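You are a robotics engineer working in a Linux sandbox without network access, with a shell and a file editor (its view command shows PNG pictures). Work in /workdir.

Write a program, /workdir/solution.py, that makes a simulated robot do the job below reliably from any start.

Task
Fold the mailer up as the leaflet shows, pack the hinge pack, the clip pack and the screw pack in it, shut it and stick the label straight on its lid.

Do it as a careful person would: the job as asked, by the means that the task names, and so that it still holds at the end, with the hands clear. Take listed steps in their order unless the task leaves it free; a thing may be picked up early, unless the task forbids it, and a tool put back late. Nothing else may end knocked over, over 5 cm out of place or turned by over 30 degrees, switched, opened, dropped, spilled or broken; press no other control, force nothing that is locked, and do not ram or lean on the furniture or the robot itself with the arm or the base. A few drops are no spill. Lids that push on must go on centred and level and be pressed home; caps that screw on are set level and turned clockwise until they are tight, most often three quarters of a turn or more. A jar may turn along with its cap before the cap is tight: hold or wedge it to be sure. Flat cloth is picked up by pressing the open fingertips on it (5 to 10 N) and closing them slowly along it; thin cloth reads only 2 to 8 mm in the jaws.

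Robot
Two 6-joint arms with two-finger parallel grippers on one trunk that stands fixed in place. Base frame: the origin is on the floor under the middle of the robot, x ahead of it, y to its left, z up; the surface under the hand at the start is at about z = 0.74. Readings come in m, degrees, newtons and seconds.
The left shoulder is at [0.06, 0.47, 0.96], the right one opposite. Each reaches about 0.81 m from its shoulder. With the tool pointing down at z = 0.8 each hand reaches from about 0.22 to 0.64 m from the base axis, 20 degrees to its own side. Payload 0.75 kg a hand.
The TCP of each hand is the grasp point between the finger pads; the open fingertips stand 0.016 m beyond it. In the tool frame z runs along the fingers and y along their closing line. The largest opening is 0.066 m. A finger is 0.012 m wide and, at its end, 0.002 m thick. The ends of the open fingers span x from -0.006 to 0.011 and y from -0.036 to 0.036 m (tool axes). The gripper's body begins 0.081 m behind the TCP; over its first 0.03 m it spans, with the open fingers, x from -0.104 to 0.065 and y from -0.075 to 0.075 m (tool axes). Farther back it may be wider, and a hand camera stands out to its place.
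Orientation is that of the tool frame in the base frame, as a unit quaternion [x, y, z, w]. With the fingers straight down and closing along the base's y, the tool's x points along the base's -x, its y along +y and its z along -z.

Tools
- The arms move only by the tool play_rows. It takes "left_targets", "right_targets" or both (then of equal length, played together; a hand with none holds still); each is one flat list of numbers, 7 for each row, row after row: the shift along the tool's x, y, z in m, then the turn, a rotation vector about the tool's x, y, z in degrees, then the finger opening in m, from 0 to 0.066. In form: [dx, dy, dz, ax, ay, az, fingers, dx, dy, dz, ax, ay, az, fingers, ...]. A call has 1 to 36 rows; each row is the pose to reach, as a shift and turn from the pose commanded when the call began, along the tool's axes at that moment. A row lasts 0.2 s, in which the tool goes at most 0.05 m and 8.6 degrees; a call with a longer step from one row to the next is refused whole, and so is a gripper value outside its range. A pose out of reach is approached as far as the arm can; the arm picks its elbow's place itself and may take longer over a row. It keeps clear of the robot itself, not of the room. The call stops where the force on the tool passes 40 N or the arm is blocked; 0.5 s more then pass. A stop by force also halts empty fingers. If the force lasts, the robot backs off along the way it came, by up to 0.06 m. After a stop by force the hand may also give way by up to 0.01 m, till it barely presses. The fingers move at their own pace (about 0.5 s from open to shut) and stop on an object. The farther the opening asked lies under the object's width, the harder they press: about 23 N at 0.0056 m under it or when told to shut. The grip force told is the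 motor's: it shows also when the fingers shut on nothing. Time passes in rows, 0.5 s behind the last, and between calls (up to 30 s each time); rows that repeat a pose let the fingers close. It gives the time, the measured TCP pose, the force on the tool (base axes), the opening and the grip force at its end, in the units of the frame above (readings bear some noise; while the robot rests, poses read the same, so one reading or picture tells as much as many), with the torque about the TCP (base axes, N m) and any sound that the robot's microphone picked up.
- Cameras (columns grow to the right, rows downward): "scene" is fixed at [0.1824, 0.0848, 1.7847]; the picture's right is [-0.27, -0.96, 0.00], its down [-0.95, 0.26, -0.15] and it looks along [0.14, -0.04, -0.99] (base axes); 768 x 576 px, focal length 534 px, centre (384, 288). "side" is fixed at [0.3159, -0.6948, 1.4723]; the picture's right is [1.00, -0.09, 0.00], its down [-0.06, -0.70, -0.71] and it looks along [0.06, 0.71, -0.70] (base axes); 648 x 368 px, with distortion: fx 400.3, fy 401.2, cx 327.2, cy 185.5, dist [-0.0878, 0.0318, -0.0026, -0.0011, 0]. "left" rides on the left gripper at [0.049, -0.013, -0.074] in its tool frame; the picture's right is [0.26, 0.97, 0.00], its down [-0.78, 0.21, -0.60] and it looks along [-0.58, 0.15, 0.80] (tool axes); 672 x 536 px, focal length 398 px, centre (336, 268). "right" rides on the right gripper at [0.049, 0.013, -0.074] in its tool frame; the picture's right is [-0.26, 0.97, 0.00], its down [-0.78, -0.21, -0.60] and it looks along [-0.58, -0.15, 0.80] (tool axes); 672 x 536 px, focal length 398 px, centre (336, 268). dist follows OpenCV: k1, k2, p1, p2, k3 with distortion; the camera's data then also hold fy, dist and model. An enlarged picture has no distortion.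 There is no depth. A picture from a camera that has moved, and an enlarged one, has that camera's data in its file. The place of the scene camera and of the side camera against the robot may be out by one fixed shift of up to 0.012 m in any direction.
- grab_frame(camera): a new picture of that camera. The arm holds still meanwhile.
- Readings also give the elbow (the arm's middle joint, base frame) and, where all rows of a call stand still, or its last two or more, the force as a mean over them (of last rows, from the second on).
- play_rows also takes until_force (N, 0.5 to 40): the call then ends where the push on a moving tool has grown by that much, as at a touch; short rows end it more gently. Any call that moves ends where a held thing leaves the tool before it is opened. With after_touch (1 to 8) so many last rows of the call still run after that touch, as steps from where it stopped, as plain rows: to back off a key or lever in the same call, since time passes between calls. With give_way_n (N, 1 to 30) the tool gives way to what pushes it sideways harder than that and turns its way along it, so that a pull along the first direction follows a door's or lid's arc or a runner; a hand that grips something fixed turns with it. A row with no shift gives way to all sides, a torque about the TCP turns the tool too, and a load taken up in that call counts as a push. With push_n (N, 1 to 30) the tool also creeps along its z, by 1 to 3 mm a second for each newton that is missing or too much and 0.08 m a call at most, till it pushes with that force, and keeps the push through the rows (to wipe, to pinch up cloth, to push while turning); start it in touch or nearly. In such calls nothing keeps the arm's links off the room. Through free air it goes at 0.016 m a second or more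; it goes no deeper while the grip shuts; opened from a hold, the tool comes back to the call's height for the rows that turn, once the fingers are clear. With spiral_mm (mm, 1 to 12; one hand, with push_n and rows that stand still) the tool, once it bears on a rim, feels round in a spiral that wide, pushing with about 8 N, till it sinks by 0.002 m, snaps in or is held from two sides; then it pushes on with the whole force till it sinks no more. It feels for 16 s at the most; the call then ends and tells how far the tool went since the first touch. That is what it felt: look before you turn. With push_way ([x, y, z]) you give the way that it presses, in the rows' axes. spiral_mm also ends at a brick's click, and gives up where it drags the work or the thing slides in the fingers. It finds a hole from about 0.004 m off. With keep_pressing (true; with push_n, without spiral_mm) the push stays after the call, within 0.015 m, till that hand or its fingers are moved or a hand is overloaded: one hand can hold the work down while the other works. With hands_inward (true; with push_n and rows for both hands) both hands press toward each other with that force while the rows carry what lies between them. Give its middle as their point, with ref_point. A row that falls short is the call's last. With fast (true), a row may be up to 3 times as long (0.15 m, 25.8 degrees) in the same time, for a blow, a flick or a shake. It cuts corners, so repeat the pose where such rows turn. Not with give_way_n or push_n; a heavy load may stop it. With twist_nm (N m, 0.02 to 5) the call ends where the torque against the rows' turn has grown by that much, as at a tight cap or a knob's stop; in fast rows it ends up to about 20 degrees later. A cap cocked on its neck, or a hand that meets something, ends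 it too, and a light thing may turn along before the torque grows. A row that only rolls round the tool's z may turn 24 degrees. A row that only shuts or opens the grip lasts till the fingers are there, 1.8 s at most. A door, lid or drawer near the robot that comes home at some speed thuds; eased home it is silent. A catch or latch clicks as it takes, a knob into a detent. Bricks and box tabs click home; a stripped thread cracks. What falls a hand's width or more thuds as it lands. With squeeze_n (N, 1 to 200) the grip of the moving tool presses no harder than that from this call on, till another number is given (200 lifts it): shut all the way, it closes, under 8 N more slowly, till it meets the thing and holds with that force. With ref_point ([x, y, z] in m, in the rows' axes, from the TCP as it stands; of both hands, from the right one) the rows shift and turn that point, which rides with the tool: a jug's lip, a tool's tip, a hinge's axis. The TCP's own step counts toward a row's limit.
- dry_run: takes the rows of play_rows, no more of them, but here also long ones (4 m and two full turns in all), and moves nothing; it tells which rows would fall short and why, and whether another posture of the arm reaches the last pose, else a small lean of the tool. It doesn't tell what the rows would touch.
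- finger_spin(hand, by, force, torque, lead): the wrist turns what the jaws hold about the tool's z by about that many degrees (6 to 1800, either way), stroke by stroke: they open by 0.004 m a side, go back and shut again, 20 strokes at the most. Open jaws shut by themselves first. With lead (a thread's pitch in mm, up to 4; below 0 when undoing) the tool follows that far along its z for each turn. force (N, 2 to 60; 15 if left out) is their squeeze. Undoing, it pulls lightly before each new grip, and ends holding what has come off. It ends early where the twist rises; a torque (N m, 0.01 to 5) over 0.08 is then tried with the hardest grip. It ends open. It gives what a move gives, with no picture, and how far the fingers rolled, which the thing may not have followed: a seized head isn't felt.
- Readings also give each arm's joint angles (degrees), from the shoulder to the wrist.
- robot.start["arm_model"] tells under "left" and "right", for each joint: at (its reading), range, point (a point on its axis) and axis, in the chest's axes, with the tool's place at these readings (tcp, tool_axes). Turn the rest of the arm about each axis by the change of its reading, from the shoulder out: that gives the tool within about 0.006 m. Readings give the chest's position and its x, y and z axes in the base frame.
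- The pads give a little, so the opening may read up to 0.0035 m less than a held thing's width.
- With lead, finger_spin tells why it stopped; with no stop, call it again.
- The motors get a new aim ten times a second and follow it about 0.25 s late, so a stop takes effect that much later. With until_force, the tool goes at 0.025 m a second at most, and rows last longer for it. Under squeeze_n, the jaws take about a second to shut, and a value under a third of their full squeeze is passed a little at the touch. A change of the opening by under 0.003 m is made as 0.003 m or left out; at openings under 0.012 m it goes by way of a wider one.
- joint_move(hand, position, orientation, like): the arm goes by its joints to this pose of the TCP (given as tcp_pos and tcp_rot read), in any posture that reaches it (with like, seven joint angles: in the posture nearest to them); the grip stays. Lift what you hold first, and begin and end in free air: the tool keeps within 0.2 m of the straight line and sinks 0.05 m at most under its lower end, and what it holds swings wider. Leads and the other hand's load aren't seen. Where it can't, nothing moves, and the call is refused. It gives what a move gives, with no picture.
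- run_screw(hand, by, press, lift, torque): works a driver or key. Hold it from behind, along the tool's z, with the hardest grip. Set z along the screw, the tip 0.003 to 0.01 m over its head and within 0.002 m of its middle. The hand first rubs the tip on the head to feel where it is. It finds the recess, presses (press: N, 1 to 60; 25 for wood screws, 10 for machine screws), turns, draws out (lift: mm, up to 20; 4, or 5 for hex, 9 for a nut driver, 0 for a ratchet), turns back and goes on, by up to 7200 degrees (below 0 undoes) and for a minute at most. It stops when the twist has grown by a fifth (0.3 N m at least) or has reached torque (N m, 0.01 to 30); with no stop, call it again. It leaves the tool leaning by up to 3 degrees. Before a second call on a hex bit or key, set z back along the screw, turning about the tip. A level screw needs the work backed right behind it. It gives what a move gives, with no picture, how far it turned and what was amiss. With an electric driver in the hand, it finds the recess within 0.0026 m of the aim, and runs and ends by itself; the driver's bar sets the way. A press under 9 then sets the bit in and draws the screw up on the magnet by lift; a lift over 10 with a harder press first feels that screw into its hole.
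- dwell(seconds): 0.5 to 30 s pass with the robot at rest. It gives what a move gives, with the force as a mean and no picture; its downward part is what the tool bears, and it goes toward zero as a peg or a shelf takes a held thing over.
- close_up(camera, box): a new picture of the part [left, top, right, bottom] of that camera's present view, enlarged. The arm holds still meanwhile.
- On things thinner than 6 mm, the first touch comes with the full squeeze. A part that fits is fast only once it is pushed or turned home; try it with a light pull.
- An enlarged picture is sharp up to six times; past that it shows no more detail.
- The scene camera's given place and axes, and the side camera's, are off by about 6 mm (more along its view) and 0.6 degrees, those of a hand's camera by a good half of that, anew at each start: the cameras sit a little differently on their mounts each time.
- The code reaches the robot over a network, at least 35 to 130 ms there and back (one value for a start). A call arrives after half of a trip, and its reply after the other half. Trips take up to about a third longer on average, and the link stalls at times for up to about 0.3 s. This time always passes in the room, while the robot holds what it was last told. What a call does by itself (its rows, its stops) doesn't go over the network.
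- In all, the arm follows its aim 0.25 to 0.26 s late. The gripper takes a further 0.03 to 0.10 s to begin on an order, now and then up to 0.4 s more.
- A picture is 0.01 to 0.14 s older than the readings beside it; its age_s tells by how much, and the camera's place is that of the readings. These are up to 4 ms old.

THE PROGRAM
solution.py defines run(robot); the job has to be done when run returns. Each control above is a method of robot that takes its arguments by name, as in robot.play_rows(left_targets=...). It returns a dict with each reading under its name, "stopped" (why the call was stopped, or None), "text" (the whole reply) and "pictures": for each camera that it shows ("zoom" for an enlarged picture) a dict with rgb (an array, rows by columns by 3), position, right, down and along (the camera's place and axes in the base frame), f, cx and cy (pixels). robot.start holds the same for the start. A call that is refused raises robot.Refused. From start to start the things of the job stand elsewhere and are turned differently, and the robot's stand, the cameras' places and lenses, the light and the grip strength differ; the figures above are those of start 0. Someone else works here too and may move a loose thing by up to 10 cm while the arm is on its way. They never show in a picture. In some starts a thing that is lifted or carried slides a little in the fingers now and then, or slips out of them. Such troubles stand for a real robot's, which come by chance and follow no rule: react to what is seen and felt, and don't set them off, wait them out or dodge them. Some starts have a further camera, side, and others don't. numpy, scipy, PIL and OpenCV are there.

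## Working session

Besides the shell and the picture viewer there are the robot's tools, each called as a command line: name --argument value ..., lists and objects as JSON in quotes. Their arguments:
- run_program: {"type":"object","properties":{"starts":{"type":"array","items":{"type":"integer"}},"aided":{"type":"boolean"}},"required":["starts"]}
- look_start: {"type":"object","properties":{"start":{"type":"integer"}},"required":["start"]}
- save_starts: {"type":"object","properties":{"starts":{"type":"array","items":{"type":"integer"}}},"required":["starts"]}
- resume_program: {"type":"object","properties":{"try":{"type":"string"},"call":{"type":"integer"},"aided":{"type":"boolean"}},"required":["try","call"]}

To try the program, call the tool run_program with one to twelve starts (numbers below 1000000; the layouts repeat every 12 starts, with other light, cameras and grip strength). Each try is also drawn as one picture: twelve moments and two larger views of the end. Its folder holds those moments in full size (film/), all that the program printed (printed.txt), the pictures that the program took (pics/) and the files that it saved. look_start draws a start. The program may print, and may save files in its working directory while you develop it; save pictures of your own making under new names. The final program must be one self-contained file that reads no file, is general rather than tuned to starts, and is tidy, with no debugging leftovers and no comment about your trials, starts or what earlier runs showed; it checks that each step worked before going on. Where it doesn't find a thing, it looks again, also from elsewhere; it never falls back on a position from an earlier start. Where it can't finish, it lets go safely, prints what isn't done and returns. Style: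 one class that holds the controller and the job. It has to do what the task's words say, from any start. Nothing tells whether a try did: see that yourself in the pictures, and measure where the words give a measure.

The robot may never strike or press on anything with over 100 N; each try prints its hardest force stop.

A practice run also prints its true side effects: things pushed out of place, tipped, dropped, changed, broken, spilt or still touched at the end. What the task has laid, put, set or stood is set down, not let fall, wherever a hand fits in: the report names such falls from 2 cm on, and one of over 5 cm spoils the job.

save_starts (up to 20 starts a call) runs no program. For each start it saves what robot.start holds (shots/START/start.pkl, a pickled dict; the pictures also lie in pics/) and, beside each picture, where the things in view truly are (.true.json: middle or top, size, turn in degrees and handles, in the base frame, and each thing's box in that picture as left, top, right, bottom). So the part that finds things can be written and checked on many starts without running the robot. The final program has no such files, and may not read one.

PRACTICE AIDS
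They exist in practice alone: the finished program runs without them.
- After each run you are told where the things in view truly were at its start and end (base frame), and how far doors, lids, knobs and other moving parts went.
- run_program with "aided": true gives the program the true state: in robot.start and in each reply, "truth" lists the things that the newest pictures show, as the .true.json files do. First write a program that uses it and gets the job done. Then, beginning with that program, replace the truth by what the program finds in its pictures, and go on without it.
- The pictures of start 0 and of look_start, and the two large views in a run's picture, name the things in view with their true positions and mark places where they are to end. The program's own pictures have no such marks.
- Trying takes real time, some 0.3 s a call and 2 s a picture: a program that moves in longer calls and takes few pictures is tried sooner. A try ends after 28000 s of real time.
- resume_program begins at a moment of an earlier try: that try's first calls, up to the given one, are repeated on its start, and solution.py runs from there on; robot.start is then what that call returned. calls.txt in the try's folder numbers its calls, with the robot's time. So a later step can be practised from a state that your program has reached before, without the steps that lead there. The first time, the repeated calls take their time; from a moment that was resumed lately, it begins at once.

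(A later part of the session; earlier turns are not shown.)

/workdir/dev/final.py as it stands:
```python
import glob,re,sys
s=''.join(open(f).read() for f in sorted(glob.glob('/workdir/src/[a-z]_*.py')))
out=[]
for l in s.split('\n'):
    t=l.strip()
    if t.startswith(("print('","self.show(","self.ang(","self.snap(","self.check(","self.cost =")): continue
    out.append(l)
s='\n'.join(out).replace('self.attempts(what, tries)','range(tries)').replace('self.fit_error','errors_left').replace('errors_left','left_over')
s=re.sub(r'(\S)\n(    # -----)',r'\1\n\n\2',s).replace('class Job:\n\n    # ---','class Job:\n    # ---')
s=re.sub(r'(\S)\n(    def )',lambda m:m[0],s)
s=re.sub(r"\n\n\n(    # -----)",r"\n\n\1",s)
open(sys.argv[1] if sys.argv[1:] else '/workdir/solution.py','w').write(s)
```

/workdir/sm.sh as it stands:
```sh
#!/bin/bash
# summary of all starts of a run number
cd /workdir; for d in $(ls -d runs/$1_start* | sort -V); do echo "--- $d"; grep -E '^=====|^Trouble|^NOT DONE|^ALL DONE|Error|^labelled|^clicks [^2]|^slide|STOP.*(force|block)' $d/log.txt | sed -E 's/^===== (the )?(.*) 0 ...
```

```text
truly, at the start (base frame, m): mailer middle [0.425, -0.042, 0.741], turned 75.0 degrees; hinge pack middle [0.348, 0.478, 0.748], turned 93.0 degrees; mailer inside top [0.421, -0.041, 0.743], turned 75.0 degrees; clip pack middle [0.49, 0.267, 0.748], turned -87.0 degrees; screw pack middle [0.505, 0.356, 0.748], turned -62.0 degrees; label middle [0.528, -0.34, 0.815], turned -76.0 degrees; mailer left lid wing middle [0.241, -0.103, 0.741], turned to 0.0 degrees (shut 90.0, open 0.0); mailer left back ear middle [0.317, -0.136, 0.741], turned to 0.0 degrees (shut 90.0, open 0.0); mailer lid middle [0.269, 0.0, 0.741], turned to -0.0 degrees (shut 90.0, open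 0.0); mailer back wall middle [0.346, -0.021, 0.741], turned to -0.0 degrees (shut 90.0, open 0.0); mailer tuck flap middle [0.196, 0.019, 0.741], turned to -0.0 degrees (shut 90.0, open 0.0); mailer left outer wall middle [0.393, -0.164, 0.741], turned to -0.0 degrees (shut 90.0, open 0.0); mailer left wall top middle [0.385, -0.193, 0.741], turned to 0.0 degrees (shut 90.0, open 0.0); mailer left inner wall middle [0.377, -0.223, 0.741], turned to 0.0 degrees (shut 90.0, open 0.0); mailer right inner wall middle [0.474, 0.139, 0.741], turned to 0.0 degrees (shut 90.0, open 0.0); mailer right lid wing middle [0.296, 0.103, 0.741], turned to 0.0 degrees (shut 90.0, open 0.0)
truly, at the end (base frame, m): mailer middle [0.393, 0.034, 0.741], turned -87.0 degrees; hinge pack middle [0.403, -0.013, 0.751], turned 4.0 degrees; mailer inside top [0.397, 0.034, 0.743], turned -87.0 degrees; clip pack middle [0.395, 0.087, 0.751], turned -178.0 degrees; screw pack middle [0.399, 0.038, 0.751], turned -176.0 degrees; label middle [0.396, 0.012, 0.796], turned -86.0 degrees; mailer left wall top middle [0.388, 0.129, 0.796], turned to 93.4 degrees (shut 90.0, open 0.0); label feeder middle [0.567, -0.33, 0.777], turned -76.0 degrees; mailer left front ear middle [0.357, 0.127, 0.768], turned to 89.5 degrees (shut 90.0, open 0.0); mailer left outer wall middle [0.387, 0.132, 0.769], turned to 89.5 degrees (shut 90.0, open 0.0); mailer left inner wall middle [0.388, 0.125, 0.769], turned to 85.8 degrees (shut 90.0, open 0.0); mailer left lid wing middle [0.389, 0.118, 0.774], turned to 97.1 degrees (shut 90.0, open 0.0); mailer left back ear middle [0.417, 0.131, 0.767], turned to 89.5 degrees (shut 90.0, open 0.0); mailer right wall top middle [0.399, -0.061, 0.796], turned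 to 94.2 degrees (shut 90.0, open 0.0); mailer right front ear middle [0.368, -0.063, 0.768], turned to 89.5 degrees (shut 90.0, open 0.0); mailer right outer wall middle [0.399, -0.065, 0.769], turned to 89.5 degrees (shut 90.0, open 0.0)
truly, parts that move: mailer left lid wing turns from 90 (shut) to 0 (open) degrees: 0 at the start, -0.6 to 163 on the way, 97.1 at the end; mailer left back ear turns from 90 (shut) to 0 (open) degrees: 0 at the start, -25.8 to 140.9 on the way, 89.5 at the end; mailer lid turns from 90 (shut) to 0 (open) degrees: -0 at the start, -5.7 to 91.5 on the way, 91.4 at the end; mailer back wall turns from 90 (shut) to 0 (open) degrees: -0 at the start, -0 to 147 on the way, 91.1 at the end; mailer tuck flap turns from 90 (shut) to 0 (open) degrees: -0 at the start, -0 to 115.3 on the way, 88.1 at the end; mailer left outer wall turns from 90 (shut) to 0 (open) degrees: -0 at the start, -0 to 94.4 on the way, 89.5 at the end; mailer left wall top turns from 90 (shut) to 0 (open) degrees: 0 at the start, 0 to 98.5 on the way, 93.4 at the end; mailer left inner wall turns from 90 (shut) to 0 (open) degrees: 0 at the start, 0 to 109.4 on the way, 85.8 at the end

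start 222: the program ran to its end; ended at 1388 s after 1009 calls; force stops 0; side effects: none; picture: runs/146_start222/film.png
truly, at the start (base frame, m): mailer middle [0.508, 0.097, 0.741], turned 86.0 degrees; hinge pack middle [0.343, 0.304, 0.748], turned 1.0 degrees; mailer inside top [0.504, 0.098, 0.743], turned 86.0 degrees; clip pack middle [0.611, 0.439, 0.748], turned -79.0 degrees; screw pack middle [0.447, 0.422, 0.748], turned -105.0 degrees; label middle [0.46, -0.365, 0.815], turned -56.0 degrees; mailer right lid wing middle [0.353, 0.215, 0.741], turned to 0.0 degrees (shut 90.0, open 0.0); mailer right back ear middle [0.436, 0.221, 0.741], turned to 0.0 degrees (shut 90.0, open 0.0); mailer right inner wall middle [0.52, 0.284, 0.741], turned to 0.0 degrees (shut 90.0, open 0.0); mailer right wall top middle [0.518, 0.254, 0.741], turned to 0.0 degrees (shut 90.0, open 0.0); mailer left lid wing middle [0.339, 0.001, 0.741], turned to 0.0 degrees (shut 90.0, open 0.0); mailer right outer wall middle [0.516, 0.223, 0.741], turned to -0.0 degrees (shut 90.0, open 0.0); mailer tuck flap middle [0.271, 0.113, 0.741], turned to -0.0 degrees (shut 90.0, open 0.0); mailer lid middle [0.347, 0.108, 0.741], turned to -0.0 degrees (shut 90.0, open 0.0); mailer left back ear middle [0.42, -0.016, 0.741], turned to 0.0 degrees (shut 90.0, open 0.0); mailer back wall middle [0.426, 0.103, 0.741], turned to -0.0 degrees (shut 90.0, open 0.0)
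truly, at the end (base frame, m): mailer middle [0.432, -0.091, 0.742], turned -50.0 degrees; hinge pack middle [0.343, 0.304, 0.748], turned 1.0 degrees; mailer inside top [0.435, -0.088, 0.743], turned -50.0 degrees; clip pack middle [0.611, 0.439, 0.748], turned -79.0 degrees; screw pack middle [0.447, 0.422, 0.748], turned -105.0 degrees; label middle [0.458, -0.368, 0.815], turned -54.0 degrees; label feeder middle [0.491, -0.345, 0.777], turned -54.0 degrees; mailer right front ear middle [0.445, -0.233, 0.742], turned to 0.2 degrees (shut 90.0, open 0.0); mailer front wall middle [0.369, -0.143, 0.742], turned to 0.0 degrees (shut 90.0, open 0.0); mailer right wall top middle [0.532, -0.212, 0.742], turned to -0.0 degrees (shut 90.0, open 0.0); mailer right outer wall middle [0.512, -0.188, 0.742], turned to 0.0 degrees (shut 90.0, open 0.0); mailer right inner wall middle [0.551, -0.235, 0.742], turned to 0.0 degrees (shut 90.0, open 0.0); mailer left inner wall middle [0.313, 0.054, 0.742], turned to 0.0 degrees (shut 90.0, open 0.0); mailer left front ear middle [0.295, -0.05, 0.742], turned to 0.0 degrees (shut 90.0, open 0.0); mailer left lid wing middle [0.489, 0.095, 0.742], turned to 0.2 degrees (shut 90.0, open 0.0); mailer left back ear middle [0.418, 0.052, 0.742], turned to 0.3 degrees (shut 90.0, open 0.0)
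truly, parts that move: mailer right lid wing turns from 90 (shut) to 0 (open) degrees: 0 at the start, 0 to 0.2 on the way, 0.2 at the end; mailer right back ear turns from 90 (shut) to 0 (open) degrees: 0 at the start, 0 to 0.1 on the way, 0.1 at the end; mailer right inner wall turns from 90 (shut) to 0 (open) degrees: 0 at the start, -0.1 to 0.3 on the way, 0 at the end; mailer right wall top turns from 90 (shut) to 0 (open) degrees: 0 at the start, 0 to 0.2 on the way, -0 at the end; mailer left lid wing turns from 90 (shut) to 0 (open) degrees: 0 at the start, 0 to 0.4 on the way, 0.2 at the end; mailer right outer wall turns from 90 (shut) to 0 (open) degrees: -0 at the start, -0 to 0.5 on the way, 0 at the end; mailer tuck flap turns from 90 (shut) to 0 (open) degrees: -0 at the start, -0 to 0.4 on the way, 0.3 at the end; mailer lid turns from 90 (shut) to 0 (open) degrees: -0 at the start, -0 to 0.1 on the way, 0 at the end

start 223: the program ran to its end; ended at 1243 s after 716 calls; force stops 0; side effects: none; picture: runs/146_start223/film.png
truly, at the start (base frame, m): mailer middle [0.354, -0.072, 0.741], turned -92.0 degrees; hinge pack middle [0.525, 0.358, 0.748], turned 7.0 degrees; mailer inside top [0.358, -0.073, 0.743], turned -92.0 degrees; clip pack middle [0.441, 0.27, 0.748], turned 37.0 degrees; screw pack middle [0.287, 0.274, 0.748], turned -92.0 degrees; label middle [0.457, -0.408, 0.815], turned -115.0 degrees; mailer front wall middle [0.273, -0.07, 0.741], turned to 0.0 degrees (shut 90.0, open 0.0); mailer back wall middle [0.436, -0.075, 0.741], turned to -0.0 degrees (shut 90.0, open 0.0); mailer right outer wall middle [0.349, -0.198, 0.741], turned to -0.0 degrees (shut 90.0, open 0.0); mailer right front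 ear middle [0.27, -0.188, 0.741], turned to -0.0 degrees (shut 90.0, open 0.0); mailer right back ear middle [0.43, -0.194, 0.741], turned to 0.0 degrees (shut 90.0, open 0.0); mailer left outer wall middle [0.359, 0.053, 0.741], turned to -0.0 degrees (shut 90.0, open 0.0); mailer right wall top middle [0.348, -0.229, 0.741], turned to 0.0 degrees (shut 90.0, open 0.0); mailer left front ear middle [0.278, 0.049, 0.741], turned to -0.0 degrees (shut 90.0, open 0.0); mailer left back ear middle [0.438, 0.043, 0.741], turned to 0.0 degrees (shut 90.0, open 0.0); mailer right inner wall middle [0.347, -0.26, 0.741], turned to 0.0 degrees (shut 90.0, open 0.0)
truly, at the end (base frame, m): mailer middle [0.39, 0.034, 0.741], turned -85.0 degrees; hinge pack middle [0.398, -0.01, 0.751], turned 5.0 degrees; mailer inside top [0.394, 0.034, 0.743], turned -85.0 degrees; clip pack middle [0.388, 0.09, 0.751], turned 3.0 degrees; screw pack middle [0.394, 0.04, 0.751], turned -176.0 degrees; label middle [0.392, 0.013, 0.796], turned -86.0 degrees; label feeder middle [0.494, -0.426, 0.777], turned -115.0 degrees; mailer left wall top middle [0.383, 0.129, 0.796], turned to 93.3 degrees (shut 90.0, open 0.0); mailer left front ear middle [0.352, 0.126, 0.768], turned to 89.5 degrees (shut 90.0, open 0.0); mailer left outer wall middle [0.382, 0.132, 0.769], turned to 89.5 degrees (shut 90.0, open 0.0); mailer left inner wall middle [0.383, 0.125, 0.769], turned to 86.0 degrees (shut 90.0, open 0.0); mailer left lid wing middle [0.384, 0.118, 0.774], turned to 98.7 degrees (shut 90.0, open 0.0); mailer left back ear middle [0.412, 0.131, 0.767], turned to 89.5 degrees (shut 90.0, open 0.0); mailer right wall top middle [0.398, -0.061, 0.796], turned to 94.1 degrees (shut 90.0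, open 0.0); mailer right front ear middle [0.367, -0.063, 0.768], turned to 89.5 degrees (shut 90.0, open 0.0); mailer right outer wall middle [0.398, -0.064, 0.769], turned to 89.5 degrees (shut 90.0, open 0.0)
truly, parts that move: mailer front wall turns from 90 (shut) to 0 (open) degrees: 0 at the start, 0 to 153.4 on the way, 89.4 at the end; mailer back wall turns from 90 (shut) to 0 (open) degrees: -0 at the start, -0 to 147.3 on the way, 91.1 at the end; mailer right outer wall turns from 90 (shut) to 0 (open) degrees: -0 at the start, -0.1 to 90.6 on the way, 89.5 at the end; mailer right front ear turns from 90 (shut) to 0 (open) degrees: -0 at the start, -53.8 to 155.1 on the way, 89.5 at the end; mailer right back ear turns from 90 (shut) to 0 (open) degrees: 0 at the start, -26.7 to 159.9 on the way, 89.5 at the end; mailer left outer wall turns from 90 (shut) to 0 (open) degrees: -0 at the start, -0 to 93.7 on the way, 89.5 at the end; mailer right wall top turns from 90 (shut) to 0 (open) degrees: 0 at the start, -0.7 to 98.3 on the way, 94.1 at the end; mailer left front ear turns from 90 (shut) to 0 (open) degrees: -0 at the start, -53.8 to 149.2 on the way, 89.5 at the end

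start 224: the program ran to its end; ended at 1471 s after 842 calls; force stops 0; side effects: pk screws was dropped, not set down; screw pack was let fall 7 cm into its place; picture: runs/146_start224/film.png
truly, at the start (base frame, m): mailer middle [0.362, 0.045, 0.741], turned -106.0 degrees; hinge pack middle [0.403, 0.446, 0.748], turned 23.0 degrees; mailer inside top [0.365, 0.044, 0.743], turned -106.0 degrees; clip pack middle [0.505, 0.281, 0.748], turned -174.0 degrees; screw pack middle [0.555, 0.214, 0.748], turned 92.0 degrees; label middle [0.396, -0.329, 0.815], turned -90.0 degrees; mailer left inner wall middle [0.412, 0.226, 0.741], turned to 0.0 degrees (shut 90.0, open 0.0); mailer left wall top middle [0.404, 0.197, 0.741], turned to 0.0 degrees (shut 90.0, open 0.0); mailer left outer wall middle [0.395, 0.167, 0.741], turned to -0.0 degrees (shut 90.0, open 0.0); mailer left front ear middle [0.316, 0.181, 0.741], turned to -0.0 degrees (shut 90.0, open 0.0); mailer right front ear middle [0.253, -0.047, 0.741], turned to -0.0 degrees (shut 90.0, open 0.0); mailer right outer wall middle [0.328, -0.076, 0.741], turned to -0.0 degrees (shut 90.0, open 0.0); mailer right wall top middle [0.32, -0.106, 0.741], turned to 0.0 degrees (shut 90.0, open 0.0); mailer left back ear middle [0.471, 0.138, 0.741], turned to 0.0 degrees (shut 90.0, open 0.0); mailer right inner wall middle [0.311, -0.135, 0.741], turned to 0.0 degrees (shut 90.0, open 0.0); mailer right back ear middle [0.407, -0.09, 0.741], turned to 0.0 degrees (shut 90.0, open 0.0)
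truly, at the end (base frame, m): mailer middle [0.382, 0.043, 0.741], turned -88.0 degrees; hinge pack middle [0.391, 0.0, 0.751], turned -178.0 degrees; mailer inside top [0.386, 0.043, 0.743], turned -88.0 degrees; clip pack middle [0.388, 0.094, 0.751], turned -178.0 degrees; screw pack middle [0.384, 0.048, 0.751], turned -3.0 degrees; label middle [0.385, 0.023, 0.796], turned -88.0 degrees; label feeder middle [0.436, -0.329, 0.777], turned -90.0 degrees; mailer left wall top middle [0.378, 0.138, 0.796], turned to 93.4 degrees (shut 90.0, open 0.0); mailer left front ear middle [0.348, 0.137, 0.768], turned to 89.5 degrees (shut 90.0, open 0.0); mailer left outer wall middle [0.378, 0.141, 0.769], turned to 89.5 degrees (shut 90.0, open 0.0); mailer left inner wall middle [0.378, 0.134, 0.769], turned to 85.9 degrees (shut 90.0, open 0.0); mailer left lid wing middle [0.379, 0.129, 0.774], turned to 93.1 degrees (shut 90.0, open 0.0); mailer left back ear middle [0.408, 0.139, 0.767], turned to 89.5 degrees (shut 90.0, open 0.0); mailer right wall top middle [0.385, -0.052, 0.796], turned to 93.2 degrees (shut 90.0, open 0.0); mailer right front ear middle [0.354, -0.053, 0.768], turned to 89.5 degrees (shut 90.0, open 0.0); mailer right outer wall middle [0.385, -0.055, 0.769], turned to 89.5 degrees (shut 90.0, open 0.0)
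truly, parts that move: mailer left inner wall turns from 90 (shut) to 0 (open) degrees: 0 at the start, 0 to 109.1 on the way, 85.9 at the end; mailer left wall top turns from 90 (shut) to 0 (open) degrees: 0 at the start, 0 to 96.2 on the way, 93.4 at the end; mailer left outer wall turns from 90 (shut) to 0 (open) degrees: -0 at the start, -0 to 92.3 on the way, 89.5 at the end; mailer left front ear turns from 90 (shut) to 0 (open) degrees: -0 at the start, -71 to 150.1 on the way, 89.5 at the end; mailer right front ear turns from 90 (shut) to 0 (open) degrees: -0 at the start, -71 to 165.1 on the way, 89.5 at the end; mailer right outer wall turns from 90 (shut) to 0 (open) degrees: -0 at the start, -0 to 90.7 on the way, 89.5 at the end; mailer right wall top turns from 90 (shut) to 0 (open) degrees: 0 at the start, -1.1 to 98.8 on the way, 93.2 at the end; mailer left back ear turns from 90 (shut) to 0 (open) degrees: 0 at the start, -23.9 to 131.5 on the way, 89.5 at the end

start 225: the program ran to its end; ended at 1284 s after 745 calls; force stops 0; side effects: none; picture: runs/146_start225/film.png
truly, at the start (base frame, m): mailer middle [0.315, -0.093, 0.741], turned -113.0 degrees; hinge pack middle [0.574, 0.249, 0.748], turned 100.0 degrees; mailer inside top [0.319, -0.094, 0.743], turned -113.0 degrees; clip pack middle [0.352, 0.274, 0.748], turned 154.0 degrees; screw pack middle [0.239, 0.28, 0.748], turned -44.0 degrees; label middle [0.536, -0.411, 0.815], turned -113.0 degrees; mailer back wall middle [0.39, -0.125, 0.741], turned to -0.0 degrees (shut 90.0, open 0.0); mailer lid middle [0.464, -0.156, 0.741], turned to -0.0 degrees (shut 90.0, open 0.0); mailer right back ear middle [0.342, -0.233, 0.741], turned to 0.0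 degrees (shut 90.0, open 0.0); mailer right lid wing middle [0.422, -0.255, 0.741], turned to 0.0 degrees (shut 90.0, open 0.0); mailer left back ear middle [0.436, -0.015, 0.741], turned to 0.0 degrees (shut 90.0, open 0.0); mailer right outer wall middle [0.266, -0.209, 0.741], turned to -0.0 degrees (shut 90.0, open 0.0); mailer left lid wing middle [0.507, -0.058, 0.741], turned to 0.0 degrees (shut 90.0, open 0.0); mailer tuck flap middle [0.534, -0.186, 0.741], turned to -0.0 degrees (shut 90.0, open 0.0); mailer right wall top middle [0.254, -0.237, 0.741], turned to 0.0 degrees (shut 90.0, open 0.0); mailer left outer wall middle [0.365, 0.023, 0.741], turned to -0.0 degrees (shut 90.0, open 0.0)
truly, at the end (base frame, m): mailer middle [0.396, 0.033, 0.741], turned -88.0 degrees; hinge pack middle [0.405, -0.014, 0.751], turned 4.0 degrees; mailer inside top [0.4, 0.033, 0.743], turned -88.0 degrees; clip pack middle [0.4, 0.084, 0.751], turned 2.0 degrees; screw pack middle [0.402, 0.035, 0.751], turned -177.0 degrees; label middle [0.397, 0.013, 0.796], turned -89.0 degrees; mailer left wall top middle [0.392, 0.128, 0.796], turned to 92.9 degrees (shut 90.0, open 0.0); label feeder middle [0.573, -0.427, 0.777], turned -113.0 degrees; mailer left front ear middle [0.361, 0.127, 0.768], turned to 89.5 degrees (shut 90.0, open 0.0); mailer left outer wall middle [0.392, 0.132, 0.769], turned to 89.5 degrees (shut 90.0, open 0.0); mailer left inner wall middle [0.392, 0.124, 0.769], turned to 86.3 degrees (shut 90.0, open 0.0); mailer left lid wing middle [0.393, 0.119, 0.774], turned to 93.4 degrees (shut 90.0, open 0.0); mailer left back ear middle [0.422, 0.129, 0.767], turned to 89.5 degrees (shut 90.0, open 0.0); mailer right wall top middle [0.399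, -0.062, 0.796], turned to 93.9 degrees (shut 90.0, open 0.0); mailer right front ear middle [0.369, -0.063, 0.768], turned to 89.5 degrees (shut 90.0, open 0.0); mailer right outer wall middle [0.4, -0.065, 0.769], turned to 89.5 degrees (shut 90.0, open 0.0)
truly, parts that move: mailer back wall turns from 90 (shut) to 0 (open) degrees: -0 at the start, -0.1 to 147.7 on the way, 91.1 at the end; mailer lid turns from 90 (shut) to 0 (open) degrees: -0 at the start, -4.7 to 91.5 on the way, 91.4 at the end; mailer right back ear turns from 90 (shut) to 0 (open) degrees: 0 at the start, -27.8 to 147.1 on the way, 89.5 at the end; mailer right lid wing turns from 90 (shut) to 0 (open) degrees: 0 at the start, -1.2 to 169.4 on the way, 100.8 at the end; mailer left back ear turns from 90 (shut) to 0 (open) degrees: 0 at the start, -27.8 to 143.4 on the way, 89.5 at the end; mailer right outer wall turns from 90 (shut) to 0 (open) degrees: -0 at the start, -0 to 90.5 on the way, 89.5 at the end; mailer left lid wing turns from 90 (shut) to 0 (open) degrees: 0 at the start, -0.4 to 165.6 on the way, 93.4 at the end; mailer tuck flap turns from 90 (shut) to 0 (open) degrees: -0 at the start, -0 to 116.3 on the way, 88.1 at the end

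start 226: the program ran to its end; ended at 1486 s after 870 calls; force stops 0; side effects: none; picture: runs/146_start226/film.png
truly, at the start (base frame, m): mailer middle [0.409, -0.11, 0.741], turned 58.0 degrees; hinge pack middle [0.45, 0.251, 0.748], turned -151.0 degrees; mailer inside top [0.406, -0.108, 0.743], turned 58.0 degrees; clip pack middle [0.342, 0.339, 0.748], turned -58.0 degrees; screw pack middle [0.627, 0.353, 0.748], turned -71.0 degrees; label middle [0.432, -0.351, 0.815], turned -99.0 degrees; mailer back wall middle [0.339, -0.067, 0.741], turned to -0.0 degrees (shut 90.0, open 0.0); mailer left back ear middle [0.279, -0.169, 0.741], turned to 0.0 degrees (shut 90.0, open 0.0); mailer left outer wall middle [0.343, -0.217, 0.741], turned to -0.0 degrees (shut 90.0, open 0.0); mailer lid middle [0.272, -0.025, 0.741], turned to -0.0 degrees (shut 90.0, open 0.0); mailer left wall top middle [0.327, -0.243, 0.741], turned to 0.0 degrees (shut 90.0, open 0.0); mailer left lid wing middle [0.215, -0.116, 0.741], turned to 0.0 degrees (shut 90.0, open 0.0); mailer left inner wall middle [0.311, -0.269, 0.741], turned to 0.0 degrees (shut 90.0, open 0.0); mailer front wall middle [0.478, -0.152, 0.741], turned to 0.0 degrees (shut 90.0, open 0.0); mailer left front ear middle [0.415, -0.253, 0.741], turned to -0.0 degrees (shut 90.0, open 0.0); mailer right back ear middle [0.403, 0.033, 0.741], turned to 0.0 degrees (shut 90.0, open 0.0)
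truly, at the end (base frame, m): mailer middle [0.389, 0.038, 0.741], turned -86.0 degrees; hinge pack middle [0.395, -0.009, 0.751], turned -177.0 degrees; mailer inside top [0.393, 0.038, 0.743], turned -86.0 degrees; clip pack middle [0.392, 0.09, 0.751], turned -177.0 degrees; screw pack middle [0.393, 0.04, 0.751], turned 4.0 degrees; label middle [0.39, 0.016, 0.796], turned -86.0 degrees; label feeder middle [0.472, -0.358, 0.777], turned -99.0 degrees; mailer left wall top middle [0.383, 0.133, 0.796], turned to 93.2 degrees (shut 90.0, open 0.0); mailer left front ear middle [0.352, 0.131, 0.768], turned to 89.5 degrees (shut 90.0, open 0.0); mailer left outer wall middle [0.383, 0.136, 0.769], turned to 89.5 degrees (shut 90.0, open 0.0); mailer left inner wall middle [0.383, 0.129, 0.769], turned to 86.0 degrees (shut 90.0, open 0.0); mailer left lid wing middle [0.384, 0.122, 0.774], turned to 98.4 degrees (shut 90.0, open 0.0); mailer left back ear middle [0.413, 0.135, 0.767], turned to 89.5 degrees (shut 90.0, open 0.0); mailer right wall top middle [0.395, -0.057, 0.796], turned to 93.9 degrees (shut 90.0, open 0.0); mailer right front ear middle [0.364, -0.059, 0.768], turned to 89.5 degrees (shut 90.0, open 0.0); mailer right outer wall middle [0.395, -0.061, 0.769], turned to 89.5 degrees (shut 90.0, open 0.0)
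truly, parts that move: mailer back wall turns from 90 (shut) to 0 (open) degrees: -0 at the start, -0 to 134.8 on the way, 91 at the end; mailer left back ear turns from 90 (shut) to 0 (open) degrees: 0 at the start, -32.4 to 142.3 on the way, 89.5 at the end; mailer left outer wall turns from 90 (shut) to 0 (open) degrees: -0 at the start, -0 to 93.1 on the way, 89.5 at the end; mailer lid turns from 90 (shut) to 0 (open) degrees: -0 at the start, -4.7 to 91.5 on the way, 91.5 at the end; mailer left wall top turns from 90 (shut) to 0 (open) degrees: 0 at the start, 0 to 98.1 on the way, 93.2 at the end; mailer left lid wing turns from 90 (shut) to 0 (open) degrees: 0 at the start, -0.8 to 171.2 on the way, 98.4 at the end; mailer left inner wall turns from 90 (shut) to 0 (open) degrees: 0 at the start, 0 to 109.4 on the way, 86 at the end; mailer front wall turns from 90 (shut) to 0 (open) degrees: 0 at the start, 0 to 156 on the way, 89.4 at the end
```

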